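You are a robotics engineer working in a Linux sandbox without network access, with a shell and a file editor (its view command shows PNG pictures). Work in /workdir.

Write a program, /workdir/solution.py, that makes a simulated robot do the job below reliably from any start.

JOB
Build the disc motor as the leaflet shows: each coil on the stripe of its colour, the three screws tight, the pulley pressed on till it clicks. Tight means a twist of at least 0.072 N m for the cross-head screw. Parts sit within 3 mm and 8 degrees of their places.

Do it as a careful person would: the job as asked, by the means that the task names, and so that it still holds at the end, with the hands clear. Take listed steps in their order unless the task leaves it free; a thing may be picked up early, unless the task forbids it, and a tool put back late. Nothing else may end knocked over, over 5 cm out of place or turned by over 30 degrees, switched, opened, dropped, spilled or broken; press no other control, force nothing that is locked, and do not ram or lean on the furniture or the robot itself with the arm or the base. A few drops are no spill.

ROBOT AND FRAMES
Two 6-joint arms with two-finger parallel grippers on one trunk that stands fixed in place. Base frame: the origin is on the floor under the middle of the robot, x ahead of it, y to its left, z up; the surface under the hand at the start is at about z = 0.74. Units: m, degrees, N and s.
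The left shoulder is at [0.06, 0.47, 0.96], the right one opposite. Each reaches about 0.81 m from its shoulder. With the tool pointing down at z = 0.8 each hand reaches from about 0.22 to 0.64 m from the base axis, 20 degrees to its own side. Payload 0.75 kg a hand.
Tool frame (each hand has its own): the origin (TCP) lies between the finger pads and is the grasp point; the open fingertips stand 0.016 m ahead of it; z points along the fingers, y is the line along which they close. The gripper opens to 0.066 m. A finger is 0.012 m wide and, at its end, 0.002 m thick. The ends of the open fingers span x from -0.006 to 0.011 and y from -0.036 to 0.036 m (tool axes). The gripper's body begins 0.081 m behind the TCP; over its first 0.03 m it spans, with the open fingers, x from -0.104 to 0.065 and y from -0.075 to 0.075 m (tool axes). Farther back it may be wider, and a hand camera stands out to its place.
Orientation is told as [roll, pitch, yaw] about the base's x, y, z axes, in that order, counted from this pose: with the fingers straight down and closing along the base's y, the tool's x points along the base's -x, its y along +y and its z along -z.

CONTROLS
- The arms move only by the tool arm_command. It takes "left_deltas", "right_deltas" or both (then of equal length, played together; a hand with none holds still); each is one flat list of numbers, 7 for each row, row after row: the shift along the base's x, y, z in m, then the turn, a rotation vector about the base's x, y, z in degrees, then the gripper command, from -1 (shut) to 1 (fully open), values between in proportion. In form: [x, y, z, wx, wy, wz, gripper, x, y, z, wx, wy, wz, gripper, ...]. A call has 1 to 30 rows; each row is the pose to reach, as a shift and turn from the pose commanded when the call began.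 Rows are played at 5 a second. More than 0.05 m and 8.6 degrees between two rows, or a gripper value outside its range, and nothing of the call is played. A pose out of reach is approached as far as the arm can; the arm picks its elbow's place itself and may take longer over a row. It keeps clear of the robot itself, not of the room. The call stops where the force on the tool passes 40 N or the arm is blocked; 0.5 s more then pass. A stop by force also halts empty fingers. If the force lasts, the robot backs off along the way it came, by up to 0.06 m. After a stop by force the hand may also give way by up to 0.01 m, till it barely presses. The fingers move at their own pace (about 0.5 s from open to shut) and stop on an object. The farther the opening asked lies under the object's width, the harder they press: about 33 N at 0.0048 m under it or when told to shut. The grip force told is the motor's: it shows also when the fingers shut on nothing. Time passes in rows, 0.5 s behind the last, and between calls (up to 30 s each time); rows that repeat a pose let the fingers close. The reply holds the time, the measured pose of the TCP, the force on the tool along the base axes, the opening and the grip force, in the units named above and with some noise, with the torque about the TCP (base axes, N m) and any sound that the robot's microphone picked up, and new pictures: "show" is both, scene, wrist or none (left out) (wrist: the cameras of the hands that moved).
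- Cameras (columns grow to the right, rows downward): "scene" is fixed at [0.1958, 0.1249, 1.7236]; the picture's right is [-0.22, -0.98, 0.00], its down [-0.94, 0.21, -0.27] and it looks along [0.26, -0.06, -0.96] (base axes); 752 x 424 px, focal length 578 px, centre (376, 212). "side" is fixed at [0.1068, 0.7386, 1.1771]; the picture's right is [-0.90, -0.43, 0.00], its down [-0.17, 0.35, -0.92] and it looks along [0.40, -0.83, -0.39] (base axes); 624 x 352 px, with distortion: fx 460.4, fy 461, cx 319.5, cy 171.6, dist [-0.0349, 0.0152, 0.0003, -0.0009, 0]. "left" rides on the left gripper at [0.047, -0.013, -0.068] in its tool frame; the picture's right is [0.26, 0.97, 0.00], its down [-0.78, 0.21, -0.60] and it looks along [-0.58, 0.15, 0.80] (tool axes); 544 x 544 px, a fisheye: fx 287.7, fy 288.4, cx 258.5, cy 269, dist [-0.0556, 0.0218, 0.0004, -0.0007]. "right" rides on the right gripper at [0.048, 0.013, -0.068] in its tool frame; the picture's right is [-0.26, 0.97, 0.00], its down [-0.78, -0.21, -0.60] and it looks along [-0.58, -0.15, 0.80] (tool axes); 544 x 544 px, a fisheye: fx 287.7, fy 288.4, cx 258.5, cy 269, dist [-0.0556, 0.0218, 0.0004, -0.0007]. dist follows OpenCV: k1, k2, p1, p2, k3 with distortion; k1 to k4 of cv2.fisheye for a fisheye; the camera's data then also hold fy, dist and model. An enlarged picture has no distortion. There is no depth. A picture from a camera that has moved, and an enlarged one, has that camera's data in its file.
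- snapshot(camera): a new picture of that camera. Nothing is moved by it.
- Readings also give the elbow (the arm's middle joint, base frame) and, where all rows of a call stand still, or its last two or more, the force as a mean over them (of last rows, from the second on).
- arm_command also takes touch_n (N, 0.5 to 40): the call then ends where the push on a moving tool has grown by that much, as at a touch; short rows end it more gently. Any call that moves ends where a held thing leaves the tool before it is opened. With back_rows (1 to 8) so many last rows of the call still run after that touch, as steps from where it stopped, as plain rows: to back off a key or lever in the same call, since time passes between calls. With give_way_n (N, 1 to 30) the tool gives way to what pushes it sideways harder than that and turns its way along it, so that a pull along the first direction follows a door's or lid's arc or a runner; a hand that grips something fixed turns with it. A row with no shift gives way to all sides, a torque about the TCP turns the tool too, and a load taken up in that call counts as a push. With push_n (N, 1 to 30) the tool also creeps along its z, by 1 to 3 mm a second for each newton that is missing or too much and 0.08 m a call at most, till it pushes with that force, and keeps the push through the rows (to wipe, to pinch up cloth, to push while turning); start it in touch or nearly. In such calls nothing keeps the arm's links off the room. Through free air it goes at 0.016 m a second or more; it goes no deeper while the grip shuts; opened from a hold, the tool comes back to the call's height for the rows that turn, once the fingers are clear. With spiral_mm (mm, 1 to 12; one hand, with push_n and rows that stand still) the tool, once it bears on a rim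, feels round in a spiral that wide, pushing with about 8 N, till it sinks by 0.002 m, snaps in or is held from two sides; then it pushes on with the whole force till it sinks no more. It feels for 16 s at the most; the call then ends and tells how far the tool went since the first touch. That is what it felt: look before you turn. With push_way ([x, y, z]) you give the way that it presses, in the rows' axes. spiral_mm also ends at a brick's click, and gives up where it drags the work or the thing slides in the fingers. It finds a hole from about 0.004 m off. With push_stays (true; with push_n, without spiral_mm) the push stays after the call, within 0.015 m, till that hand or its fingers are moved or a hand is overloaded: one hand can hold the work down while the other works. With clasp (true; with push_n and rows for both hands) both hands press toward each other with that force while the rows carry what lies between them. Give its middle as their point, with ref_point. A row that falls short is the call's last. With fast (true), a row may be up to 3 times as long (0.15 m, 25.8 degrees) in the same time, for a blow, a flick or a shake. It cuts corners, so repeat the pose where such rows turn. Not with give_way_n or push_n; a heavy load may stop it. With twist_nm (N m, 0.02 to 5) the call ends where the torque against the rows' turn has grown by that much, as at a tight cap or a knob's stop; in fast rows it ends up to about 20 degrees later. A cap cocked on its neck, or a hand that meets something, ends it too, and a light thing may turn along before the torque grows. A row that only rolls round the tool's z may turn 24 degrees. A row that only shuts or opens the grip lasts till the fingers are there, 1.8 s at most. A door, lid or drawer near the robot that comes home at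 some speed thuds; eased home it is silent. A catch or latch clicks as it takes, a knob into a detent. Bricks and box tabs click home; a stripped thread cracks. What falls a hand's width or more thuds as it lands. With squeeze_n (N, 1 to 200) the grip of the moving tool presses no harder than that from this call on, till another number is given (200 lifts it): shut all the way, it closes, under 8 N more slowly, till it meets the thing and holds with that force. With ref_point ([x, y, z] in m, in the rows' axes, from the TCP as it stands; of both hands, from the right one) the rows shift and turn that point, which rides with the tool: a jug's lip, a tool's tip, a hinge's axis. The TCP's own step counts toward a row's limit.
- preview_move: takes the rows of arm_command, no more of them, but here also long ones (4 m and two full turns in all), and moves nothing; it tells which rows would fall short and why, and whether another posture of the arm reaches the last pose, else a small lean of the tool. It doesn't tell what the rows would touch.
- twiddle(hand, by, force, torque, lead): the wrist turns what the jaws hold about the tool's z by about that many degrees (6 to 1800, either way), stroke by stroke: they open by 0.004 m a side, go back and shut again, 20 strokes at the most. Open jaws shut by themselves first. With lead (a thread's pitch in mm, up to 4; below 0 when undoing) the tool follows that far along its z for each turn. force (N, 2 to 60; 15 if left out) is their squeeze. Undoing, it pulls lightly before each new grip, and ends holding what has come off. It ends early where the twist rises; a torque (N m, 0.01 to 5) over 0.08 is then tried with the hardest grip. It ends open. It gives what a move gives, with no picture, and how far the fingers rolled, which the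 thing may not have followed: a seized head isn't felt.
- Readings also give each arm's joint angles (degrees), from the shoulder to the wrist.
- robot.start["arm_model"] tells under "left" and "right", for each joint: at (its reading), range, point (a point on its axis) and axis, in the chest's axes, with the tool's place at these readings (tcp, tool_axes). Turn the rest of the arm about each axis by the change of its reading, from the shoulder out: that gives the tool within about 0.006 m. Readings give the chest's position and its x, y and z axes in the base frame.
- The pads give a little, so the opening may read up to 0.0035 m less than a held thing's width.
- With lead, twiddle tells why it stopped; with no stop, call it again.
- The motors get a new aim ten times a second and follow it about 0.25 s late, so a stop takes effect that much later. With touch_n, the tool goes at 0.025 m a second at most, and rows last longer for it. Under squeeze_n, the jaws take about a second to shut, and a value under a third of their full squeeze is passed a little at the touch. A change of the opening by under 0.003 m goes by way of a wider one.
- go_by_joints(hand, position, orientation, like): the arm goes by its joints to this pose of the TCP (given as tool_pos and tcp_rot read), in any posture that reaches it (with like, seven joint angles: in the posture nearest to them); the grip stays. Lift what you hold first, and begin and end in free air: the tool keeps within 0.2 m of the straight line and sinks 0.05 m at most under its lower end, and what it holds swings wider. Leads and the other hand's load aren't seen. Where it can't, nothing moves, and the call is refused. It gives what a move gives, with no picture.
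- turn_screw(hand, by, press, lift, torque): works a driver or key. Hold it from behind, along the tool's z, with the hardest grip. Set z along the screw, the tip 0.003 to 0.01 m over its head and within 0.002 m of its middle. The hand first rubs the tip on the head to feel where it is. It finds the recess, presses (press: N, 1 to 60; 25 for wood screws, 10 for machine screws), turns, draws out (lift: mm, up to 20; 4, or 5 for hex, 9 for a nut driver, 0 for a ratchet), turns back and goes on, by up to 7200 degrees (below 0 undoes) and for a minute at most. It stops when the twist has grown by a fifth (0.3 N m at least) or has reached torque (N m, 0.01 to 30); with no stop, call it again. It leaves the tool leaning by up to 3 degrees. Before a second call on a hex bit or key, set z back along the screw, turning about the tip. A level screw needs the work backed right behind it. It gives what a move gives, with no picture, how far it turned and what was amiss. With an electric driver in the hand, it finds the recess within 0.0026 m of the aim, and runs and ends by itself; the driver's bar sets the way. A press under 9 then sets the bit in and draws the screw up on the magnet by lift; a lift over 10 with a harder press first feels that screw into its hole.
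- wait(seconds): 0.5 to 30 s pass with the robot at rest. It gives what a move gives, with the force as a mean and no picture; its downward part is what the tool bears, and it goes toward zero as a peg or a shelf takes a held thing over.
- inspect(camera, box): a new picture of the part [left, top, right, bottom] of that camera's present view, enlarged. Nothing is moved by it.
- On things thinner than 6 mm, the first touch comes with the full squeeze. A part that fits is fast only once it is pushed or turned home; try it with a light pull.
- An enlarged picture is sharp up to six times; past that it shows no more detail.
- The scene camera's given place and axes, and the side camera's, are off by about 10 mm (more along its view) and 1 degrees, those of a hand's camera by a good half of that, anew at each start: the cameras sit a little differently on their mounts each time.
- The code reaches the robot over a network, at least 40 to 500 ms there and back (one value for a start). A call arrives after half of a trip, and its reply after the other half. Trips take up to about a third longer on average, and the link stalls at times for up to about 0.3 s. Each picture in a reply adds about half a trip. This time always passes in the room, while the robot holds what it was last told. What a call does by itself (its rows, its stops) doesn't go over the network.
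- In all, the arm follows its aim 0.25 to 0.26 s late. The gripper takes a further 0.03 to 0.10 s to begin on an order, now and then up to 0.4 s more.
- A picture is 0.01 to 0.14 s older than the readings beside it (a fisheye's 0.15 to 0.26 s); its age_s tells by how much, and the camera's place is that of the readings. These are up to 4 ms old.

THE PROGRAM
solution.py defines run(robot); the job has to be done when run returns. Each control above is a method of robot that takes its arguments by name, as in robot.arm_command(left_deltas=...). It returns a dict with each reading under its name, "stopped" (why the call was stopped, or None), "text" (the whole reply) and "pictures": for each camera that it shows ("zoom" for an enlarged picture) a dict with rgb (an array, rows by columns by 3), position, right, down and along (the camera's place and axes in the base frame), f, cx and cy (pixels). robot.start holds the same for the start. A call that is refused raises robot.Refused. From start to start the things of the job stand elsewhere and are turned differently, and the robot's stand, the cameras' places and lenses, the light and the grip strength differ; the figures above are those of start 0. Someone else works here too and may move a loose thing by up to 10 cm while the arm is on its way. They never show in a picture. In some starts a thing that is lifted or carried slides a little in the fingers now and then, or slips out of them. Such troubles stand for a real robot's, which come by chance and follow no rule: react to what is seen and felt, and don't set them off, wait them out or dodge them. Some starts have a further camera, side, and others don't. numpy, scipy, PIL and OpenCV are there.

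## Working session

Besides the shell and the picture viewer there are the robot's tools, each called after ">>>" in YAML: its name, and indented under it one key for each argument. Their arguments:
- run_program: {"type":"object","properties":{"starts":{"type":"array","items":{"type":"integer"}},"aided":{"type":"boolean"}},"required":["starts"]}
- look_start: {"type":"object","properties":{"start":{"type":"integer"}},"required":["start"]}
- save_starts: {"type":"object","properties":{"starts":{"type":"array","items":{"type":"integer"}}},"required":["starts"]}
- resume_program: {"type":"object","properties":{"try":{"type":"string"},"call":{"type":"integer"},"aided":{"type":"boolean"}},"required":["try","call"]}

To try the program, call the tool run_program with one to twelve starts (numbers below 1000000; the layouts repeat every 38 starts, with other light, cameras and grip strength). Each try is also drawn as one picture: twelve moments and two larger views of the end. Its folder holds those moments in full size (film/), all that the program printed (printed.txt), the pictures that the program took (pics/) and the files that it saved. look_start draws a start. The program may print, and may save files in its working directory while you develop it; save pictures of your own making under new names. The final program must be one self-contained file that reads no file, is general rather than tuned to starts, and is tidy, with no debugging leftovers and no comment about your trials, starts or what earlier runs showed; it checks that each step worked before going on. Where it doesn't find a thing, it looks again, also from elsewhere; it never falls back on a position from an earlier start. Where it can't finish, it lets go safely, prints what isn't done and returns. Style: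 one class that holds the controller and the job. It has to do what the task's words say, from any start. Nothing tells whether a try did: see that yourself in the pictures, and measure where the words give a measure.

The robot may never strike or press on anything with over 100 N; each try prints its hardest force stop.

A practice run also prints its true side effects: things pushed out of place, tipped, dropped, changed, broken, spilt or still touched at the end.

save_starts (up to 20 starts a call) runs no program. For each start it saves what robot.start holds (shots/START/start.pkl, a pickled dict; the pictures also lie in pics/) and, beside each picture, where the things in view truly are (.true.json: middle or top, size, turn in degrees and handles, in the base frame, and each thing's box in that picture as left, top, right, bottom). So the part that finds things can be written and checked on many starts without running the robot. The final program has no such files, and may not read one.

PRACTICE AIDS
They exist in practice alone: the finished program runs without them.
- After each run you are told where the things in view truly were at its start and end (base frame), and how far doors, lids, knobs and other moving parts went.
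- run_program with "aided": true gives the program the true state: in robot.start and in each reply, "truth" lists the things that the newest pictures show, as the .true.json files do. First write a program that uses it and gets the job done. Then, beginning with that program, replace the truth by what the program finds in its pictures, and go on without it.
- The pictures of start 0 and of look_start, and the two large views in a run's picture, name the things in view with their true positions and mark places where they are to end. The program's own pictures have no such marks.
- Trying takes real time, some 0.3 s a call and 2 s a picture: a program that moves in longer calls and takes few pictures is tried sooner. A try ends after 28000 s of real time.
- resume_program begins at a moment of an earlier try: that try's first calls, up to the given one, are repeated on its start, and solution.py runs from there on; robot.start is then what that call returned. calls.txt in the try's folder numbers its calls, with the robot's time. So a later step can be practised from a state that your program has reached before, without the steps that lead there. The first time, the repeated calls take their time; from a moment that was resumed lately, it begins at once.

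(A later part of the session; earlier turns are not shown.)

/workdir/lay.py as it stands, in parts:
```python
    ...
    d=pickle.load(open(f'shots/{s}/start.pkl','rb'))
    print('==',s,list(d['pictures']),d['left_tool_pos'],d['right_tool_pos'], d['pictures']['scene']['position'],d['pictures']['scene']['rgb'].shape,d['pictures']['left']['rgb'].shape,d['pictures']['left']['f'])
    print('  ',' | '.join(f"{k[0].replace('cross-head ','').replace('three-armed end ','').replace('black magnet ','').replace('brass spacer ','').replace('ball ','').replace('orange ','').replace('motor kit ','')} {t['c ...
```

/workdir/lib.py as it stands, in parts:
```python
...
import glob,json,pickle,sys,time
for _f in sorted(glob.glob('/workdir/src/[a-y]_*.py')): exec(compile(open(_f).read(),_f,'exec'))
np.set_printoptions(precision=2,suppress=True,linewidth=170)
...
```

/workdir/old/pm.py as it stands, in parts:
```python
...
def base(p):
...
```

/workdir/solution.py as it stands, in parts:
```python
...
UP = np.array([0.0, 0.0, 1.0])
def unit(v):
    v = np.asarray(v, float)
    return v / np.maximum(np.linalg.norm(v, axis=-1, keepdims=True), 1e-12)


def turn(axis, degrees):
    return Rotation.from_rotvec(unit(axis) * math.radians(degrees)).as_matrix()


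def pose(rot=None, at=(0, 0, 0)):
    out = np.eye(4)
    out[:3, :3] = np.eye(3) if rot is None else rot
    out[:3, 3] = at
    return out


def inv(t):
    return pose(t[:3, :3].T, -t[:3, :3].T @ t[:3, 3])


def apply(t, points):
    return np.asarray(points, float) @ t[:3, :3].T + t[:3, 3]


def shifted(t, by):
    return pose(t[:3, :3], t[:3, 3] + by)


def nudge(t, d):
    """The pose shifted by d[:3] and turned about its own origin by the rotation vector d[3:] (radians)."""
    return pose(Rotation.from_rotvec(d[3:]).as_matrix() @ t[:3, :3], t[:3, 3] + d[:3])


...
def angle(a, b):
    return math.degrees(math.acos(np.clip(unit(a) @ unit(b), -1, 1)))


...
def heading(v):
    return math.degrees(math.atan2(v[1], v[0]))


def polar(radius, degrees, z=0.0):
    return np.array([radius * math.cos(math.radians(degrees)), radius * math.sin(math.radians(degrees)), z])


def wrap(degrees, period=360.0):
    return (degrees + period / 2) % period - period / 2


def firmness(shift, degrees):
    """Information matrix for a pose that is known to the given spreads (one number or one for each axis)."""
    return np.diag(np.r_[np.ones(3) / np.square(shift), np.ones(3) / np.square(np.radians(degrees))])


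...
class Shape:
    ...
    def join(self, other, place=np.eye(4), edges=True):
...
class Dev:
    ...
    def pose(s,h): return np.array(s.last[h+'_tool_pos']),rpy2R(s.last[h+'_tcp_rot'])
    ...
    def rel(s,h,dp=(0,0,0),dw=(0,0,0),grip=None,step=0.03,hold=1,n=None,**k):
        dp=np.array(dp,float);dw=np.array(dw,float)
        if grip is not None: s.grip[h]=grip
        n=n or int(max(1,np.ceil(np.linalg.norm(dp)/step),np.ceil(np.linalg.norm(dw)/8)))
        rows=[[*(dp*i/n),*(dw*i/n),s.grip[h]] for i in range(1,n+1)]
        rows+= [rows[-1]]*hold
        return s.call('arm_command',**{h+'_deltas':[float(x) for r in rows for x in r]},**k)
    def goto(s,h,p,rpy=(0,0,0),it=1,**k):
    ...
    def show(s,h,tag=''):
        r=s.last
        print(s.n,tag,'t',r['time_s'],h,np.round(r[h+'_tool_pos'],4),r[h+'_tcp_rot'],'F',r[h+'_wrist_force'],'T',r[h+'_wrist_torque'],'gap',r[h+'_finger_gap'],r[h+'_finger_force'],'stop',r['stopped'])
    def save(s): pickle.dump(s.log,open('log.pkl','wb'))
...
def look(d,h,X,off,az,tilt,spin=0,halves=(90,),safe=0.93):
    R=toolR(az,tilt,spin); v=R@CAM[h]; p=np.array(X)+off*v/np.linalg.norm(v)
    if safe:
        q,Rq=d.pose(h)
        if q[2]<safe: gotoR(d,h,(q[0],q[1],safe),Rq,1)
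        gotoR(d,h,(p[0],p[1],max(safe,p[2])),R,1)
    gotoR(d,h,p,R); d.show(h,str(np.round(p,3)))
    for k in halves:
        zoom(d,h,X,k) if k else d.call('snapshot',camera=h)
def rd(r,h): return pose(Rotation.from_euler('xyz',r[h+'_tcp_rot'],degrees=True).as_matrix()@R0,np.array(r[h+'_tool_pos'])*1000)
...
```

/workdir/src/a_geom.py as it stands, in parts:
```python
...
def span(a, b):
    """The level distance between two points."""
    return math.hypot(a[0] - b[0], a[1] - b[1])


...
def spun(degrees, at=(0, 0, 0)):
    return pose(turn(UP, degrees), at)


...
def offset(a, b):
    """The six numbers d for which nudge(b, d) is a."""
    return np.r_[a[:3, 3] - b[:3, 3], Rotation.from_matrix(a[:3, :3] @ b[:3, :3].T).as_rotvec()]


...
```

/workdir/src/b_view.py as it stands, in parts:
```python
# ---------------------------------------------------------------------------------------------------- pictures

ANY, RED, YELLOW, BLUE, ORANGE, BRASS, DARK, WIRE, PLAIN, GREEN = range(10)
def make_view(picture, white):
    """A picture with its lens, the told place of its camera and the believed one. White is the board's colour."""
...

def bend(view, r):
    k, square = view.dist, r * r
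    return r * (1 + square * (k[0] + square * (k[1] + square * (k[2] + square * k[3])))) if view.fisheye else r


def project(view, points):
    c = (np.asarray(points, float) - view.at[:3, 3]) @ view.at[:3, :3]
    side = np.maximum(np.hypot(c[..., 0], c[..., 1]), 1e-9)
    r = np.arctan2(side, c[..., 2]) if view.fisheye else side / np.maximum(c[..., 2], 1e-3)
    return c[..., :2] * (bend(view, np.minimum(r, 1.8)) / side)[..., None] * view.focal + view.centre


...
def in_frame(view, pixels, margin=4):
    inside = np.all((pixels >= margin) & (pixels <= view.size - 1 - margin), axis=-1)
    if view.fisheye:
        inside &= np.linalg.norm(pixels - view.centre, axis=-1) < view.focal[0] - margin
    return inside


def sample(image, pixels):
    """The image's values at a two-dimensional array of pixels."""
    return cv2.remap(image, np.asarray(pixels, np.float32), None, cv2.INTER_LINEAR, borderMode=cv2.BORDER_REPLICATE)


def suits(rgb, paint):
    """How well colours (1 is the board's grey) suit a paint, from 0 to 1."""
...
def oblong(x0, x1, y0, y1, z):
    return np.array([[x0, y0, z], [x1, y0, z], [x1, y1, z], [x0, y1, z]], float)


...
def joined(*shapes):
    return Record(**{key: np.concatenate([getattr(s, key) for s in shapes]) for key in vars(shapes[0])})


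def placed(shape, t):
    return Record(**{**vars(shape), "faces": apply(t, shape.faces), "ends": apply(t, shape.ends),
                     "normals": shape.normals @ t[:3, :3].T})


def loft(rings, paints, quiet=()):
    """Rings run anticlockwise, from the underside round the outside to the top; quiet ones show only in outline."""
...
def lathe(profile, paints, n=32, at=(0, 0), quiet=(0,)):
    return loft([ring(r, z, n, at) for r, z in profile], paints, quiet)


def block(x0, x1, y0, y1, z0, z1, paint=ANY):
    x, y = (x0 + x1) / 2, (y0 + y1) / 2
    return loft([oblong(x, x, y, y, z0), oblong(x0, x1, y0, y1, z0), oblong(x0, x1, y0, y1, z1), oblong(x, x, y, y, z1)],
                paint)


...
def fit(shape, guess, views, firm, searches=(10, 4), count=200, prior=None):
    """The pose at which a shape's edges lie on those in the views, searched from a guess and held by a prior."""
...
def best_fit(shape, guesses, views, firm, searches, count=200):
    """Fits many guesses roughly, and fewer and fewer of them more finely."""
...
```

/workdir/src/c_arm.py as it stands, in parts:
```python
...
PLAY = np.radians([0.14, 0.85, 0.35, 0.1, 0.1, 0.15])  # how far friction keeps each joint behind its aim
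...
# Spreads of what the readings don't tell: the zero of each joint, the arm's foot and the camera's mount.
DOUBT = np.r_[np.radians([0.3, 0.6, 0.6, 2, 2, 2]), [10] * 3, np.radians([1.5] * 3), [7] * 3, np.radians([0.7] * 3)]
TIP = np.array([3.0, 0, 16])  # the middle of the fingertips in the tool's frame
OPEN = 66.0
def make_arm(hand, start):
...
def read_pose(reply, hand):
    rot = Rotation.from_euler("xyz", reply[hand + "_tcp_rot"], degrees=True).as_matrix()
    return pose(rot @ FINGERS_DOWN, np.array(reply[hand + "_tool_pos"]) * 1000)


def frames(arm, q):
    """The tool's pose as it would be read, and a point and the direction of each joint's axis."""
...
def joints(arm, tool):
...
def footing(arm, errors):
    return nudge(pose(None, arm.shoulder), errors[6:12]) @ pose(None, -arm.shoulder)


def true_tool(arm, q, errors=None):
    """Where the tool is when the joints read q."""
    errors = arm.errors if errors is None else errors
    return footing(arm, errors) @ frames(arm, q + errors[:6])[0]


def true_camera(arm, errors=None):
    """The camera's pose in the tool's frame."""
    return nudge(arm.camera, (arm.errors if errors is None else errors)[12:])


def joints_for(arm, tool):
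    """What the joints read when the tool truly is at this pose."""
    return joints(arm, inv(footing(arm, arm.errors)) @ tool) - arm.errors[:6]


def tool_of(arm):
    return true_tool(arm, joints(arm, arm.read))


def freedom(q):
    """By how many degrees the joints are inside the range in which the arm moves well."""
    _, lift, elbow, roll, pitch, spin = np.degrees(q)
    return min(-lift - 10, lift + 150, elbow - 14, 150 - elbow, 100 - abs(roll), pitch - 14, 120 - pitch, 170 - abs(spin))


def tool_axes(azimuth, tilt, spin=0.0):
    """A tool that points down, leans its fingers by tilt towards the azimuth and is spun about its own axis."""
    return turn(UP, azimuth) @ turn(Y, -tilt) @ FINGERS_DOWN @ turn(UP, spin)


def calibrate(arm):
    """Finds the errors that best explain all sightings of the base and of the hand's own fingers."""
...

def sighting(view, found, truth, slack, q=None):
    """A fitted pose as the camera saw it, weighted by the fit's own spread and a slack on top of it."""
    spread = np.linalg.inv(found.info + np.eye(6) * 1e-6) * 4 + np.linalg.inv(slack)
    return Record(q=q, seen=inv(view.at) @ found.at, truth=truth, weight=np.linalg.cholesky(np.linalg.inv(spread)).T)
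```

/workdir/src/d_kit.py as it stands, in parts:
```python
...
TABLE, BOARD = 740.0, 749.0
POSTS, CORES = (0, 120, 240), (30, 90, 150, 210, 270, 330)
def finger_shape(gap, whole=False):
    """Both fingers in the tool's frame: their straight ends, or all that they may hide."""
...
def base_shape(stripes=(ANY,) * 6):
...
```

```bash
cd /workdir && python3 - <<'E'
import re
p='src/c_arm.py'; s=open(p).read()
s=s.replace('''DOUBT = np.r_[np.radians([0.3, 0.6, 0.6, 2, 2, 2]), [10] * 3, np.radians([1.5] * 3), [7] * 3, np.radians([0.7] * 3)]''',
'''DOUBT = np.r_[np.radians([0.3, 0.6, 0.6, 2, 2, 2]), 25, 25, 8, np.radians([1.2, 1.2, 4]), 7, 7, 7, np.radians([0.7] * 3)]''')
s=s.replace('''Record(q=q, seen=inv(view.at) @ found.at,''','''Record(q=q, seen=view.lens @ inv(view.at) @ found.at,''')
s=s.replace('''def sighting(''','''def register(arm, view):
    """Places a view of the hand's camera, and the fingers that hide parts of it, by the arm's present calibration."""
    view.tool = true_tool(arm, view.q)
    view.at, view.white = view.tool @ true_camera(arm) @ view.lens, arm.white
    view.screens = apply(view.tool, finger_shape(view.gap, whole=True).faces)
    return view


def sighting(''')
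s=s.replace('''def tool_axes(''','''def strain(q):
    """How awkward a posture is for fine work."""
    _, lift, elbow, roll, pitch, spin = np.degrees(q)
    return (max(0, 36 - elbow) / 12) ** 2 + (max(0, 35 - pitch) / 12) ** 2 + (roll / 45) ** 2 + (spin / 150) ** 4 + (
        max(0, lift + 16) / 5) ** 2


def tool_axes(''')
open(p,'w').write(s)
E
cat >> src/d_kit.py <<'E'
def rotor_shape():
    shaft = lathe([(0, -30), (4, -30), (4.8, -29.2), (4.8, -22), (8, -22), (8, -5.4), (50, -5.4), (50, 0), (10.9, 0),
                   (10.9, 10.8), (4.8, 10.8), (4.8, 36.7), (4, 37.5), (4, 52.5), (3, 53.5), (0, 53.5)],
                  [ANY] * 5 + [DARK] * 3 + [ANY] * 7, 40, quiet=(0, 15))
    return joined(shaft, *(lathe([(9, 0), (9, 0.3), (0, 0.3)], ANY, 16, polar(38.4, 45 * k)) for k in range(8)))


def plate_shape():
    hub = lathe([(10.5, 3.5), (10.5, 0), (22, 0), (22, 9.8), (16.2, 9.8), (15.2, 8.8), (15.2, 3.5), (10.5, 3.5)], PLAIN)
    arm = joined(block(20, 57.2, -7.9, 7.9, 0.01, 5.5, PLAIN),
                 lathe([(2.96, 5.51), (2.96, 0), (10.5, 0), (10.5, 5.51), (2.96, 5.51)], PLAIN, 24, (64, 0)))
    return joined(hub, *(placed(arm, spun(way)) for way in POSTS))


BOARD_EDGES = (-170, 110, -285, 285)  # in the frame of the base


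def board_shape():
    x0, x1, y0, y1 = BOARD_EDGES
    return loft([oblong(x0, x1, y0, y1, TABLE - BOARD), oblong(x0, x1, y0, y1, 0), oblong(0, 0, 0, 0, 0)], [ANY, PLAIN])


def off_board(base, points):
    """How far points lie outside the board's outline; below zero, inside it."""
    x0, x1, y0, y1 = BOARD_EDGES
    p = apply(inv(base), points)
    return np.maximum(np.maximum(x0 - p[..., 0], p[..., 0] - x1), np.maximum(y0 - p[..., 1], p[..., 1] - y1))


def ground(base, points, margin=0.0):
    return np.where(off_board(base, points) < margin, BOARD, TABLE)


E
cat > src/e_room.py <<'E'
# ---------------------------------------------------------------------------------------------------- clearance


def hull(points):
    """A convex solid: its corners and the planes of its faces."""
    found = ConvexHull(points)
    return Record(corners=np.asarray(points, float)[found.vertices], planes=np.unique(found.equations.round(4), axis=0))


def dots(shape, step):
    """Points about a step apart on those faces of a shape that don't look down."""
    a, b, c = shape.faces.transpose(1, 0, 2)
    normal = np.cross(b - a, c - a)
    area = np.linalg.norm(normal, axis=1) / 2 * (unit(normal)[:, 2] > -0.9)
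    chance = np.random.default_rng(0)
    k = chance.choice(len(area), int(6 * area.sum() / step ** 2), p=area / area.sum())
    u, v = np.sort(chance.random((2, len(k), 1)), axis=0)
    points = np.r_[a, a[k] * u + b[k] * (v - u) + c[k] * (1 - v)]
    return points[np.unique(np.round(points / step), axis=0, return_index=True)[1]]


def box(x0, x1, y0, y1, z0, z1):
    return np.r_[oblong(x0, x1, y0, y1, z0), oblong(x0, x1, y0, y1, z1)]


FINGER_END = hull(np.r_[oblong(-1.5, 8.5, 0, 1.8, 16.1), oblong(-17.5, 17.3, 4.5, 21.7, -28)])
FINGER_ROOT = hull(np.r_[oblong(-17.5, 17.3, 4.5, 21.7, -28), oblong(-26, 31, 6, 31, -48), oblong(-38, 30, 8, 32, -84)])
BODY = [hull(box(*sizes)) for sizes in ((-36, 36, -76, 76, -200, -81), (30, 68, -32, 32, -105, -56),
                                        (-106, -30, -36, 36, -160, -92))]


def distance(solid, points):
    """About how far the nearest of the points is from a convex solid; below zero, inside it."""
    return (points @ solid.planes[:, :3].T + solid.planes[:, 3]).max(1).min(initial=99.0)


def clearance(base, obstacles, tool, gap, load=None):
    """How near the fingertips, and how near the rest of the hand or its load, come to the obstacles or the ground."""
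    near = apply(inv(tool), obstacles[np.abs(obstacles - tool[:3, 3]).max(1) < 200])
    folded = np.c_[near[:, 0], np.abs(near[:, 1]) - gap / 2, near[:, 2]]

    def above(corners):
        points = apply(tool, corners)
        return (points[:, 2] - ground(base, points, 1.0)).min()

    def finger(solid):
        corners = solid.corners + (0, gap / 2, 0)
        return min(distance(solid, folded), above(np.r_[corners, corners * (1, -1, 1)]))

    rest = [finger(FINGER_ROOT)] + [min(distance(s, near), above(s.corners)) for s in BODY + ([load] if load else [])]
    return finger(FINGER_END), min(rest)


E
cat > src/f_find.py <<'E'
# ---------------------------------------------------------------------------------------------------- finding


def plan_picture(view, x, y, z):
    """What a view shows of a level grid, in shares of the board's grey, and where it shows the grid at all."""
    grid = np.stack(np.broadcast_arrays(x[:, None], y[None], z), -1)
    pixels = project(view, grid)
    return sample(view.rgb, pixels) / view.white, in_frame(view, pixels) & (sample(hidden_pixels(view), pixels) == 0)


def hidden_pixels(view):
    mask = np.zeros(view.rgb.shape[:2], np.uint8)
    share = np.linspace(0, 1, 6)[:, None, None, None]
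    rims = project(view, view.screens * (1 - share) + np.roll(view.screens, -1, 1) * share)
    for rim in rims.transpose(1, 2, 0, 3).reshape(-1, 18, 2):
        cv2.fillPoly(mask, [rim.astype(np.int32)], 255)
    return cv2.dilate(mask, np.ones((5, 5), np.uint8))


def rough_white(view):
    rgb = view.rgb[::4, ::4].reshape(-1, 3)
    return np.percentile(rgb[(rgb.min(1) > 0.55 * rgb.max(1)) & (rgb.max(1) > 60)], 35, axis=0)


def find_base(view):
    """Looks for the star of six stripes, and fits the base there."""
    x, y, k = np.arange(150, 800, 3.0), np.arange(-550, 550, 3.0), np.arange(-30, 31) * 3.0
    rgb, seen = plan_picture(view, x, y, BOARD + 12)
    vivid = seen * np.max([suits(rgb, paint) for paint in (RED, YELLOW, BLUE)], axis=0).astype(np.float32)
    radius, way = np.hypot(k[:, None], k[None]), np.degrees(np.arctan2(k[None], k[:, None]))
    peaks = []
    for yaw in (0, 15, -30, -15):
        stripe = (abs(np.radians(wrap(way - yaw - 30, 60))) * radius < 8) & (radius > 30) & (radius < 72)
        match = cv2.filter2D(vivid, -1, stripe / stripe.sum() - (radius < 90) / (radius < 90).sum())
        for _ in range(2):
            i, j = np.unravel_index(match.argmax(), match.shape)
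            peaks.append((match[i, j], x[i], y[j], yaw))
            cv2.circle(match, (int(j), int(i)), 12, 0, -1)
    guesses = [spun(yaw + more, (x, y, BOARD)) for _, x, y, yaw in sorted(peaks)[-4:] for more in (0, 60)]
    found = best_fit(base_shape(), guesses, [view], firmness(20, 5), (20, 12, 7, 4, 3), 300)
    x0, x1, y0, y1 = BOARD_EDGES
    inside = np.stack(np.broadcast_arrays(np.linspace(x0, x1, 12)[:, None], np.linspace(y0, y1, 24), 0), -1)

    def greenness(at):
        return suits(sample(view.rgb, project(view, apply(at, inside))) / view.white, GREEN).mean()

    found.at = min((found.at @ spun(way) for way in POSTS), key=greenness)
    return found


def board_white(views, base):
    x0, x1, y0, y1 = BOARD_EDGES
    x, y = np.arange(x0 + 10, x1 - 10, 8.0), np.arange(y0 + 10, y1 - 10, 8.0)
    shown = []
    for view in views:
        local = Record(**{**vars(view), "at": inv(base) @ view.at, "screens": apply(inv(base), view.screens), "white": 1})
        rgb, seen = plan_picture(local, x, y, 0.0)
        shown.append(rgb[seen & (np.hypot(x[:, None], y[None]) > 90)])
    return np.median(np.concatenate(shown), axis=0)


E
cat > src/m_motion.py <<'E'
# ---------------------------------------------------------------------------------------------------- the robot


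class Setback(Exception):
    pass


class MotorBuilder:
    """Moves the two arms, keeps track of the kit and does the job."""

    def __init__(self, robot):
        self.robot = robot
        self.arms = [make_arm(hand, robot.start) for hand in ("right", "left")]
        self.base = None
        self.stripes = (ANY,) * 6
        self.things = []
        self.fixed = np.zeros((0, 3))
        self.views = []

    # ------------------------------------------------------------------------------------------------ moving

    def call(self, name, **arguments):
        reply = getattr(self.robot, name)(**arguments)
        for arm in self.arms if "right_tool_pos" in reply else ():
            arm.read, arm.gap = read_pose(reply, arm.hand), reply[arm.hand + "_finger_gap"] * 1000
        return reply

    def send(self, arm, aims, openings, **options):
        """Plays rows to these commanded poses, in as many calls as that takes."""
        rows, last = [], arm.aim
        for aim, opening in zip(aims, openings):
            d = offset(aim, last)
            n = int(max(np.linalg.norm(d[:3]) / 47, np.degrees(np.linalg.norm(d[3:])) / 8.3)) + 1
            rows += [(nudge(last, d * k / n), opening) for k in range(1, n + 1)]
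            last = aim
        while True:
            deltas = []
            while rows and len(deltas) < 30 and np.linalg.norm(offset(rows[0][0], arm.aim)[3:]) < 2.9:
                last, opening = rows.pop(0)
                d = offset(last, arm.aim)
                deltas.append([*d[:3] / 1000, *np.degrees(d[3:]), np.clip(2 * opening / OPEN - 1, -1, 1)])
            reply = self.call("arm_command", **{arm.hand + "_deltas": np.ravel(deltas).tolist()}, **options)
            arm.aim, arm.opening = arm.read if reply["stopped"] else last, opening
            if reply["stopped"] or not rows:
                return reply

    def play(self, arm, path, opening=None, free=True, **options):
        """Goes through these joint readings, aiming each joint ahead by its friction. In free air it learns the sag."""
        anchor, aims = joints(arm, arm.read), []
        for q in path:
            moves = abs(q - anchor) > 3e-4
            arm.way, anchor = np.where(moves, np.sign(q - anchor), arm.way), np.where(moves, q, anchor)
            aims.append(frames(arm, q + arm.sag + PLAY * arm.way)[0])
        openings = np.broadcast_to(arm.opening if opening is None else opening, len(aims))
        reply = self.send(arm, aims, openings, **options)
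        if free and not reply["stopped"]:
            arm.sag += 0.7 * np.clip(path[-1] - joints(arm, arm.read), -0.02, 0.02)
        return reply

    def eased(self, arm, path, pace):
        """Rows along a fine path of joint readings: at most pace mm each, and shorter at both ends."""
        path = np.array(path)
        tools = [frames(arm, q)[0] for q in path]
        steps = np.array([offset(b, a) for a, b in zip(tools, tools[1:])])
        run = np.r_[0, np.cumsum(np.maximum(np.linalg.norm(steps[:, :3], axis=1), 300 * np.linalg.norm(steps[:, 3:], axis=1)))]
        marks = [0.0]
        while marks[-1] < run[-1] or len(marks) < 2:
            left = run[-1] - marks[-1]
            marks.append(marks[-1] + min(pace, pace / 3 + marks[-1], 0.6 * left + pace / 12, left))
        return list(np.array([np.interp(marks[1:], run, column) for column in path.T]).T)

    def line(self, arm, goal, start=None):
        start = tool_of(arm) if start is None else start
        return [joints_for(arm, nudge(start, offset(goal, start) * k / 8)) for k in range(9)]

    def glide(self, arm, goal, pace=12, **options):
        """Moves the tool along a straight line."""
        return self.play(arm, self.eased(arm, self.line(arm, goal), pace), **options)

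    def settle(self, arm, goal, point, within, tries=6):
        """Brings a point of the tool's frame to where it is at the goal, by the three big joints alone."""
        for _ in range(tries):
            miss = apply(goal, point) - apply(tool_of(arm), point)
            if span(miss, (0, 0)) < within[0] and abs(miss[2]) < within[1]:
                return True
            self.play(arm, [self.stepped(arm, point, miss)])
        return False

    def stepped(self, arm, point, shift):
        """The joint readings at which a point of the tool's frame has shifted, with the wrist's joints as they are."""
        q = joints(arm, arm.read)
        tool, points, axes = frames(arm, q)
        rates = footing(arm, arm.errors)[:3, :3] @ np.cross(axes, apply(tool, point) - points).T[:, :3]
        return q + np.r_[np.linalg.solve(rates.T @ rates + 25 * np.eye(3), rates.T @ shift), 0, 0, 0]

    def grip(self, arm, opening, pace=12.0):
        """Opens or shuts the fingers, by at most pace mm a row, with the arm at rest."""
        n = int(abs(opening - arm.gap) / pace) + 1
        openings = list(np.linspace(arm.gap, opening, n + 1)[1:]) + [opening]
        return self.send(arm, [arm.aim] * len(openings), openings)

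    def obstacles(self, without=()):
        loose = [apply(t.at, t.kind.dots) for t in self.things if t.at is not None and not any(t is w for w in without)]
        return np.concatenate([self.fixed] + loose)

    def room(self, arm, tool, obstacles, gap=None):
        """The least clearance of the hand, with what it holds, at a pose."""
        load = hull(apply(arm.hold, arm.held.kind.hull.corners)) if arm.held else None
        return min(clearance(self.base, obstacles, tool, arm.gap if gap is None else gap, load))

    def lifted(self, arm, tool, height):
        """The joint readings for a tool raised to a height, and drawn in or out as far as the arm needs for that."""
        tool = shifted(tool, UP * max(0.0, height - tool[2, 3]))
        inward = unit((arm.shoulder - tool[:3, 3]) * (1, 1, 0))
        options = [joints_for(arm, shifted(tool, inward * d)) for d in (0, 8, 16, 25, 40, 60, -20, -40)]
        return next((q for q in options if freedom(q) > 0), options[0])

    def travel(self, arm, goal, opening=None):
        """Goes to a pose in free air, over whatever stands between."""
        start, obstacles = tool_of(arm), self.obstacles([arm.held])
        gap = arm.gap if opening is None else max(arm.gap, opening)
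        ends, best = (joints(arm, arm.read), joints_for(arm, goal)), None
        for height in (0, 810, 840, 870, 900, 940, 990):
            corners = [ends[0], self.lifted(arm, start, height), self.lifted(arm, goal, height), ends[1]]
            legs = [np.linspace(a, b, 2 + int(np.abs(b - a).max() / 0.035)) for a, b in zip(corners, corners[1:])]
            least = min(self.room(arm, true_tool(arm, q), obstacles, gap) for q in legs[1]) if self.base is not None else 99
            if best is None or least > best[0] + 1:
                best = least, np.concatenate(legs)
            if least > 14:
                break
        rows = self.eased(arm, best[1], 38)
        reply = self.play(arm, rows + rows[-1:], opening)
        if reply["stopped"]:
            raise Setback("the %s arm was stopped on its way: %s" % (arm.hand, reply["stopped"]))

    def park(self, arm):
        """Takes an arm out of the other's way."""
        side = np.sign(arm.shoulder[1])
        goal = pose(tool_axes(0, 0), (400, side * 490, 980))
        if span(tool_of(arm)[:3, 3], goal[:3, 3]) > 50:
            self.travel(arm, goal)

    def take_turn(self, arm):
        self.park(next(other for other in self.arms if other is not arm))

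E
cat > src/n_look.py <<'E'
    # ------------------------------------------------------------------------------------------------ looking

    def look(self, arm, point=None, radius=None):
        """A picture from the hand's camera; with a point, one enlarged to that radius around it."""
        if point is None:
            picture = self.call("snapshot", camera=arm.hand)["pictures"][arm.hand]
        else:
            whole = make_view(self.robot.start["pictures"][arm.hand], 1)
            whole.at = tool_of(arm) @ true_camera(arm)
            half = int(np.clip(whole.focal[0] * radius / np.linalg.norm(point - whole.at[:3, 3]), 46, 170))
            u, v = np.clip(project(whole, point), half, whole.size - half).astype(int).tolist()
            picture = self.call("inspect", camera=arm.hand, box=[u - half, v - half, u + half, v + half])["pictures"]["zoom"]
        view = make_view(picture, arm.white)
        read = shifted(arm.read, view.told[:3, 3] - apply(arm.read, arm.camera[:3, 3]))
        view.arm, view.q, view.gap, view.lens = arm, joints(arm, read), arm.gap, inv(read @ arm.camera) @ view.told
        return register(arm, view)

    def viewpoint(self, arm, point, distance, taste):
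        """A pose from which the hand's camera has a point in plain sight, the best by taste(tool, joints)."""
        sight = true_camera(arm)[:3, 3] + unit((-0.22, -0.004 * arm.camera[1, 3], 1)) * distance
        options = []
        for aside, tilt, spin in product((0, -35, 35), range(-10, 70, 10), range(-150, 180, 30)):
            rot = tool_axes(heading(point - arm.shoulder) + aside, tilt, spin)
            tool = pose(rot, point - rot @ sight)
            q = joints_for(arm, tool)
            if freedom(q) > 2:
                options.append((strain(q) / 2 + taste(tool, q), tool))
        obstacles = self.obstacles([arm.held])
        for _, tool in sorted(options, key=lambda option: option[0]):
            if self.room(arm, tool, obstacles, OPEN) > 18:
                return tool
        return None

    def sight_fingers(self, arm, view):
        found = fit(finger_shape(view.gap), view.tool, [view_with(view, screens=np.zeros((0, 3, 3)))], firmness(8, 1),
                    (10, 5, 3) if any(s.q is None for s in arm.sightings) else (40, 25, 14, 7, 3), 300)
        if found.score > 0.45:
            arm.sightings.append(sighting(view, found, np.eye(4), firmness(0.3, 0.4)))
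        return found

    def sight_base(self, arm, view, guess=None):
        """Fits the base and its board in a view, and learns the arm's errors from that."""
        shape = joined(base_shape(self.stripes), board_shape())
        found = fit(base_shape(self.stripes), self.base if guess is None else guess, [view], firmness(15, 4), (24, 12, 6, 3), 300)
        if found.score < 0.4:
            guesses = [nudge(self.base, np.r_[polar(14, way), 0, 0, 0]) for way in range(0, 360, 60)]
            found = best_fit(base_shape(self.stripes), guesses, [view], firmness(15, 4), (24, 12, 6, 3), 300)
        if found.score > 0.4 and found.count > 120:
            found = fit(shape, found.at, [view], firmness(15, 4), (6, 3), 900)
            arm.sightings.append(sighting(view, found, self.base, firmness(0.3, 0.15), view.q))
            calibrate(arm)
        return found

    def find_board(self):
        for x, y, tilt in ((330, 170, 5), (400, 260, 10), (300, 130, 15)):
            views = []
            for arm in self.arms:
                self.travel(arm, pose(tool_axes(0, tilt), (x, y * np.sign(arm.shoulder[1]), 1010)), OPEN)
            for arm in self.arms:
                view = self.look(arm)
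                arm.white = view.white = rough_white(view)
                self.sight_fingers(arm, view)
                calibrate(arm)
                views.append(register(arm, view))
            finds = [find_base(view) for view in views]
            best = max(finds, key=lambda found: found.score * min(1, found.count / 250))
            if best.score > 0.4:
                self.base = spun(heading(best.at[:3, 0]), (*best.at[:2, 3], BOARD))
                self.fixed = apply(self.base, dots(base_shape(), 3))
                for view, found in zip(views, finds):
                    near = found.score > 0.4 and span(found.at[:3, 3], best.at[:3, 3]) < 60
                    self.sight_base(view.arm, view, found.at if near else None)
                return views
        raise Setback("the motor's base is nowhere to be seen")

    def survey(self):
        """Calibrates both arms on the base, and takes pictures of all that lies on and around the board."""
        self.views = self.find_board()
        for arm in self.arms[::-1]:
            self.take_turn(arm)
            side = np.sign(arm.shoulder[1])
            stops = [((0, 0), 210, -100), ((0, 0), 210, 20), ((0, 0), 210, 110), ((110, 90), 270, None), ((-120, 90), 270, None),
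                     ((-120, 280), 270, None), ((110, 280), 270, None)]
            for k, ((x, y), distance, spin) in enumerate(stops):
                def taste(tool, q):
                    steep = angle(tool[:3, 2], -UP) / 25
                    return steep ** 2 + (angle(tool[:3, 0], -X) / 40 if spin is None else (np.degrees(q[5]) - spin) / 25) ** 2
                tool = self.viewpoint(arm, self.base[:3, 3] + (x, side * y, 0), distance, taste)
                if tool is not None:
                    self.travel(arm, tool, (30, 10, OPEN)[min(k, 2)])
                    view = self.look(arm)
                    if k < 3:
                        self.sight_fingers(arm, view)
                    self.sight_base(arm, view)
                    self.views.append(view)
            own = [register(arm, view) for view in self.views if view.arm is arm]
            arm.white = board_white(own, self.base)
        for view in self.views:
            register(view.arm, view)

E
python3 - <<'E'
p='/workdir/src/b_view.py'; s=open(p).read()
s=s.replace('''def bend(view, r):''','''def view_with(view, **changes):
    return Record(**{**vars(view), **changes})


def bend(view, r):''')
open(p,'w').write(s)
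p='/workdir/src/f_find.py'; s=open(p).read()
s=s.replace('''Record(**{**vars(view), "at": inv(base) @ view.at, "screens": apply(inv(base), view.screens), "white": 1})''','''view_with(view, at=inv(base) @ view.at, screens=apply(inv(base), view.screens), white=1)''')
open(p,'w').write(s)
E
cat > dev.py <<'E'

import pickle, time, traceback, sys, copy
np.set_printoptions(precision=2, suppress=True, linewidth=170)
DEG = np.array([1, 1, 1, 57.296, 57.296, 57.296])


class Dev(MotorBuilder):
    def __init__(self, robot):
        self.n, self.notes, self.shots, self.calls, self.t = 0, open('notes.txt', 'w'), [], [], 0
        self.pic0 = {k: v for k, v in robot.start.get('pictures', {}).items()}
        if RESUME:
            self.robot = robot
            vars(self).update(pickle.load(open(RESUME, 'rb')))
            robot.start['pictures'] = pickle.load(open(RESUME.rsplit('/', 1)[0] + '/pic0.pkl', 'rb'))
            self.pic0 = robot.start['pictures']; self.shots = []; self.calls = []
        else:
            MotorBuilder.__init__(self, robot)
        pickle.dump(self.pic0, open('pic0.pkl', 'wb'))

    def note(self, *a):
        print('%d t%.0f' % (self.n, self.t), *[round(x, 2) if isinstance(x, float) else x for x in a], file=self.notes, flush=True)

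    def call(self, name, **k):
        r = MotorBuilder.call(self, name, **k)
        self.n += 1; self.t = r.get('time_s', self.t); self.reply = {a: b for a, b in r.items() if a != 'pictures'}
        self.calls.append((self.n, name, k, self.reply))
        if r.get('stopped') or 'sound' in r or 'heard' in r.get('text', ''):
            self.note('STOP/SOUND', name, r.get('stopped'), [l for l in r['text'].split('\n') if 'sound' in l or 'heard' in l])
        return r

    def look(self, arm, *a, **k):
        v = MotorBuilder.look(self, arm, *a, **k)
        v.n = self.n; self.shots.append(v); return v

    def checkpoint(self, tag):
        state = {k: v for k, v in vars(self).items() if k not in ('robot', 'notes', 'shots', 'calls', 'pic0', 'views')}
        state['views'] = []
        pickle.dump(state, open('state_%d.pkl' % self.n, 'wb')); self.note('CHECKPOINT', tag)

    def dump(self):
        shots = [{**{k: x for k, x in vars(v).items() if k not in ('rgb', 'arm')}, 'hand': v.arm.hand} for v in self.shots]
        pickle.dump(dict(shots=shots, calls=self.calls, base=self.base, arms=self.arms, things=self.things, stripes=self.stripes), open('log.pkl', 'wb'))


def run(robot):
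    d = Dev(robot); t0, c0 = time.time(), time.process_time()
    try:
        experiment(d)
    except Exception:
        traceback.print_exc()
    d.dump(); print('real %.0f cpu %.0f' % (time.time() - t0, time.process_time() - c0))

E
cat > mk.sh <<'E'
#!/bin/bash
# mk.sh experiment.py [resume state]  |  mk.sh final
cd /workdir
if [ "$1" = final ]; then cat src/[a-z]_*.py > solution.py; else
{ cat src/[a-y]_*.py; if [ -n "$2" ]; then echo "RESUME='/workdir/runs/$2'"; else echo "RESUME=None"; fi; cat dev.py $1; } > solution.py; fi
python3 -c "import ast;ast.parse(open('solution.py').read())"
E
chmod +x mk.sh
python3 - <<'E'
p='/workdir/lib.py'; s=open(p).read()
s=s.replace("for _f in sorted(glob.glob('/workdir/src/[a-y]_*.py')): exec(compile(open(_f).read(),_f,'exec'))","_s=''.join(open(_f).read() for _f in sorted(glob.glob('/workdir/src/[a-y]_*.py'))); open('/workdir/v/all.py','w').write(_s); exec(compile(_s,'/workdir/v/all.py','exec'))")
s+='''
def getrun(run):
    run=glob.glob('/workdir/runs/'+run+'*')[0]; L=Record(**pickle.load(open(run+'/log.pkl','rb'))); L.dir=run
    files=[f for f in sorted(glob.glob(run+'/pics/*.png'),key=lambda f:int(f.split('/')[-1].split('_')[0])) if '/000_' not in f]
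    L.views=[]
    for s,f in zip(L.shots,files[len(files)-len(L.shots):]):
        v=Record(**s); v.raw=cv2.imread(f)[...,::-1]; v.rgb=cv2.GaussianBlur(v.raw.astype(np.float32),(0,0),.8); v.file=f
        v.arm=[a for a in L.arms if a.hand==s['hand']][0]; L.views.append(v)
    return L
def truth(start):
    T=[]
    for f in sorted(glob.glob(f'/workdir/shots/{start}/pics/*.true.json')):
        J=json.load(open(f))
        for t in (J if isinstance(J,list) else J.get('things',[])):
            if not any(t['name']==u['name'] and t['centre']==u['centre'] for u in T): T.append(t)
    return T
'''
open(p,'w').write(s)
E
cat > x1.py <<'E'
def experiment(d):
    for name in ('sight_fingers','sight_base'):
        def wrapf(f,name=name):
            def g(arm,view,*a):
                r=f(arm,view,*a); d.note(name,arm.hand,r.score,r.count,offset(r.at,view.tool if name=='sight_fingers' else d.base)*DEG); return r
            return g
        setattr(d,name,wrapf(getattr(d,name)))
    d.survey(); del d.sight_fingers,d.sight_base; d.checkpoint('survey')
    for a in d.arms: d.note(a.hand,np.degrees(a.errors[:6]),a.errors[6:12]*DEG,a.errors[12:]*DEG,a.white,np.degrees(a.sag))
    arm=d.arms[0]; rng=np.random.default_rng(0)
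    for k in range(8):
        p=d.base[:3,3]+np.r_[rng.uniform(-40,40,2),115]; az=heading(p-arm.shoulder)
        T=min((pose(tool_axes(az,t,[0,90,-90,160][k%4]),p) for t in range(0,40,2)),key=lambda T:strain(joints_for(arm,T))+(angle(T[:3,2],-UP)/15)**2)
        e=lambda G:(apply(G,TIP)-apply(tool_of(arm),TIP))@turn(UP,az)
        d.travel(arm,shifted(T,UP*30)); o=[e(shifted(T,UP*30))]
        d.glide(arm,T); o.append(e(T))
        for i in range(5): d.settle(arm,T,TIP,(.35,.6),1); o.append(e(T))
        d.note('pos',np.degrees(joints(arm,arm.read)).round(),*[x.round(1) for x in o]); o=[]
        for i in range(1,4):
            G=shifted(T,-UP*2*i); d.play(arm,[d.stepped(arm,TIP,apply(G,TIP)-apply(tool_of(arm),TIP))]); o.append(e(G))
        d.note('   down',*[x.round(1) for x in o])
E
./mk.sh x1.py
```

```text
(no output)
```

>>> run_program:
  starts: [0,5,22]

```text
start 0: the program ran to its end; ended at 177 s after 117 calls; force stops 0; side effects: none; picture: runs/010_start0/film.png
truly, at the start (base frame, m): red coil middle [0.55, 0.313, 0.749], turned 163.0 degrees; yellow coil middle [0.492, 0.144, 0.758], turned -88.0 degrees; blue coil middle [0.392, -0.222, 0.758], turned -176.0 degrees; red coil middle [0.6, 0.035, 0.755], turned -7.0 degrees; yellow coil middle [0.599, -0.107, 0.755], turned 131.0 degrees; blue coil middle [0.311, 0.073, 0.758], turned 60.0 degrees; ball bearing middle [0.415, 0.045, 0.761], turned -90.0 degrees; ball bearing middle [0.355, 0.045, 0.761], turned -90.0 degrees; black magnet rotor middle [0.376, 0.202, 0.791], turned 127.0 degrees; brass spacer sleeve middle [0.506, 0.229, 0.749], turned -176.0 degrees; three-armed end plate middle [0.521, -0.26, 0.768], turned -90.0 degrees; cross-head screw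 middle [0.416, -0.325, 0.759], turned 27.0 degrees; cross-head screw middle [0.32, -0.211, 0.759], turned 21.0 degrees; cross-head screw middle [0.292, -0.244, 0.75], turned 2.0 degrees; orange pulley middle [0.507, 0.046, 0.757], turned -35.0 degrees; motor kit board middle [0.45, -0.07, 0.766], turned -90.0 degrees
truly, at the end (base frame, m): red coil middle [0.55, 0.313, 0.749], turned 163.0 degrees; yellow coil middle [0.492, 0.144, 0.758], turned -88.0 degrees; blue coil middle [0.392, -0.222, 0.758], turned -176.0 degrees; red coil middle [0.6, 0.035, 0.755], turned -7.0 degrees; yellow coil middle [0.599, -0.107, 0.755], turned 131.0 degrees; blue coil middle [0.311, 0.073, 0.758], turned 60.0 degrees; ball bearing middle [0.415, 0.045, 0.761], turned -90.0 degrees; ball bearing middle [0.355, 0.045, 0.761], turned -90.0 degrees; black magnet rotor middle [0.376, 0.202, 0.791], turned 127.0 degrees; brass spacer sleeve middle [0.506, 0.229, 0.749], turned -176.0 degrees; three-armed end plate middle [0.521, -0.26, 0.768], turned -90.0 degrees; cross-head screw middle [0.416, -0.325, 0.759], turned 27.0 degrees; cross-head screw middle [0.32, -0.211, 0.759], turned 21.0 degrees; cross-head screw middle [0.292, -0.244, 0.75], turned 2.0 degrees; orange pulley middle [0.507, 0.046, 0.757], turned -35.0 degrees; motor base middle [0.471, -0.07, 0.78], turned -90.0 degrees
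real 201 cpu 7

start 5: the program ran to its end; ended at 184 s after 113 calls; force stops 0; side effects: none; picture: runs/010_start5/film.png
truly, at the start (base frame, m): red coil middle [0.558, 0.163, 0.758], turned -104.0 degrees; yellow coil middle [0.652, -0.135, 0.754], turned -104.0 degrees; blue coil middle [0.44, -0.236, 0.758], turned 81.0 degrees; red coil middle [0.648, 0.168, 0.755], turned 74.0 degrees; yellow coil middle [0.649, -0.078, 0.755], turned -57.0 degrees; blue coil middle [0.39, 0.084, 0.758], turned 138.0 degrees; ball bearing middle [0.465, -0.005, 0.761], turned -90.0 degrees; ball bearing middle [0.405, -0.005, 0.761], turned -90.0 degrees; black magnet rotor middle [0.437, 0.186, 0.782], turned -105.0 degrees; brass spacer sleeve middle [0.536, 0.046, 0.755], turned 97.0 degrees; three-armed end plate middle [0.571, -0.31, 0.768], turned -90.0 degrees; cross-head screw middle [0.462, -0.272, 0.759], turned 157.0 degrees; cross-head screw middle [0.341, -0.296, 0.75], turned -14.0 degrees; cross-head screw middle [0.468, -0.305, 0.759], turned -147.0 degrees; orange pulley middle [0.351, -0.072, 0.754], turned -175.0 degrees; stubby screwdriver middle [0.415, -0.359, 0.797], turned -84.0 degrees
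truly, at the end (base frame, m): red coil middle [0.558, 0.163, 0.758], turned -104.0 degrees; yellow coil middle [0.652, -0.135, 0.754], turned -104.0 degrees; blue coil middle [0.44, -0.236, 0.758], turned 81.0 degrees; red coil middle [0.648, 0.168, 0.755], turned 74.0 degrees; yellow coil middle [0.649, -0.078, 0.755], turned -57.0 degrees; blue coil middle [0.39, 0.084, 0.758], turned 138.0 degrees; ball bearing middle [0.465, -0.005, 0.761], turned -90.0 degrees; ball bearing middle [0.405, -0.005, 0.761], turned -90.0 degrees; black magnet rotor middle [0.437, 0.186, 0.782], turned -105.0 degrees; brass spacer sleeve middle [0.536, 0.046, 0.755], turned 97.0 degrees; three-armed end plate middle [0.571, -0.31, 0.768], turned -90.0 degrees; cross-head screw middle [0.462, -0.272, 0.759], turned 157.0 degrees; cross-head screw middle [0.341, -0.296, 0.75], turned -14.0 degrees; cross-head screw middle [0.468, -0.305, 0.759], turned -147.0 degrees; orange pulley middle [0.351, -0.072, 0.754], turned -175.0 degrees; motor base middle [0.521, -0.12, 0.78], turned -90.0 degrees
real 207 cpu 7

start 22: the program ran to its end; ended at 227 s after 112 calls; force stops 0; side effects: none; picture: runs/010_start22/film.png
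truly, at the start (base frame, m): red coil middle [0.292, 0.079, 0.749], turned -150.0 degrees; yellow coil middle [0.553, 0.098, 0.749], turned -164.0 degrees; blue coil middle [0.599, -0.195, 0.756], turned 167.0 degrees; red coil middle [0.323, -0.234, 0.758], turned -42.0 degrees; yellow coil middle [0.604, 0.069, 0.749], turned 3.0 degrees; blue coil middle [0.409, 0.09, 0.749], turned -30.0 degrees; ball bearing middle [0.415, -0.105, 0.761], turned -90.0 degrees; ball bearing middle [0.355, -0.105, 0.761], turned -90.0 degrees; black magnet rotor middle [0.39, -0.005, 0.798], turned -90.0 degrees; brass spacer sleeve middle [0.44, -0.436, 0.755], turned -53.0 degrees; three-armed end plate middle [0.521, -0.41, 0.768], turned -90.0 degrees; cross-head screw middle [0.428, -0.484, 0.759], turned 53.0 degrees; cross-head screw middle [0.481, -0.127, 0.759], turned 75.0 degrees; cross-head screw middle [0.299, -0.324, 0.743], turned 92.0 degrees; orange pulley middle [0.331, -0.392, 0.757], turned -90.0 degrees; stubby screwdriver middle [0.365, -0.459, 0.797], turned -84.0 degrees
truly, at the end (base frame, m): red coil middle [0.292, 0.079, 0.749], turned -150.0 degrees; yellow coil middle [0.553, 0.098, 0.749], turned -164.0 degrees; blue coil middle [0.599, -0.195, 0.756], turned 167.0 degrees; red coil middle [0.323, -0.234, 0.758], turned -42.0 degrees; yellow coil middle [0.604, 0.069, 0.749], turned 3.0 degrees; blue coil middle [0.409, 0.09, 0.749], turned -30.0 degrees; ball bearing middle [0.415, -0.105, 0.761], turned -90.0 degrees; ball bearing middle [0.355, -0.105, 0.761], turned -90.0 degrees; black magnet rotor middle [0.39, -0.005, 0.798], turned -90.0 degrees; brass spacer sleeve middle [0.44, -0.436, 0.755], turned -53.0 degrees; three-armed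 end plate middle [0.521, -0.41, 0.768], turned -90.0 degrees; cross-head screw middle [0.428, -0.484, 0.759], turned 53.0 degrees; cross-head screw middle [0.481, -0.127, 0.759], turned 75.0 degrees; cross-head screw middle [0.299, -0.324, 0.743], turned 92.0 degrees; orange pulley middle [0.331, -0.392, 0.757], turned -90.0 degrees; motor base middle [0.471, -0.22, 0.78], turned -90.0 degrees
real 240 cpu 7
```

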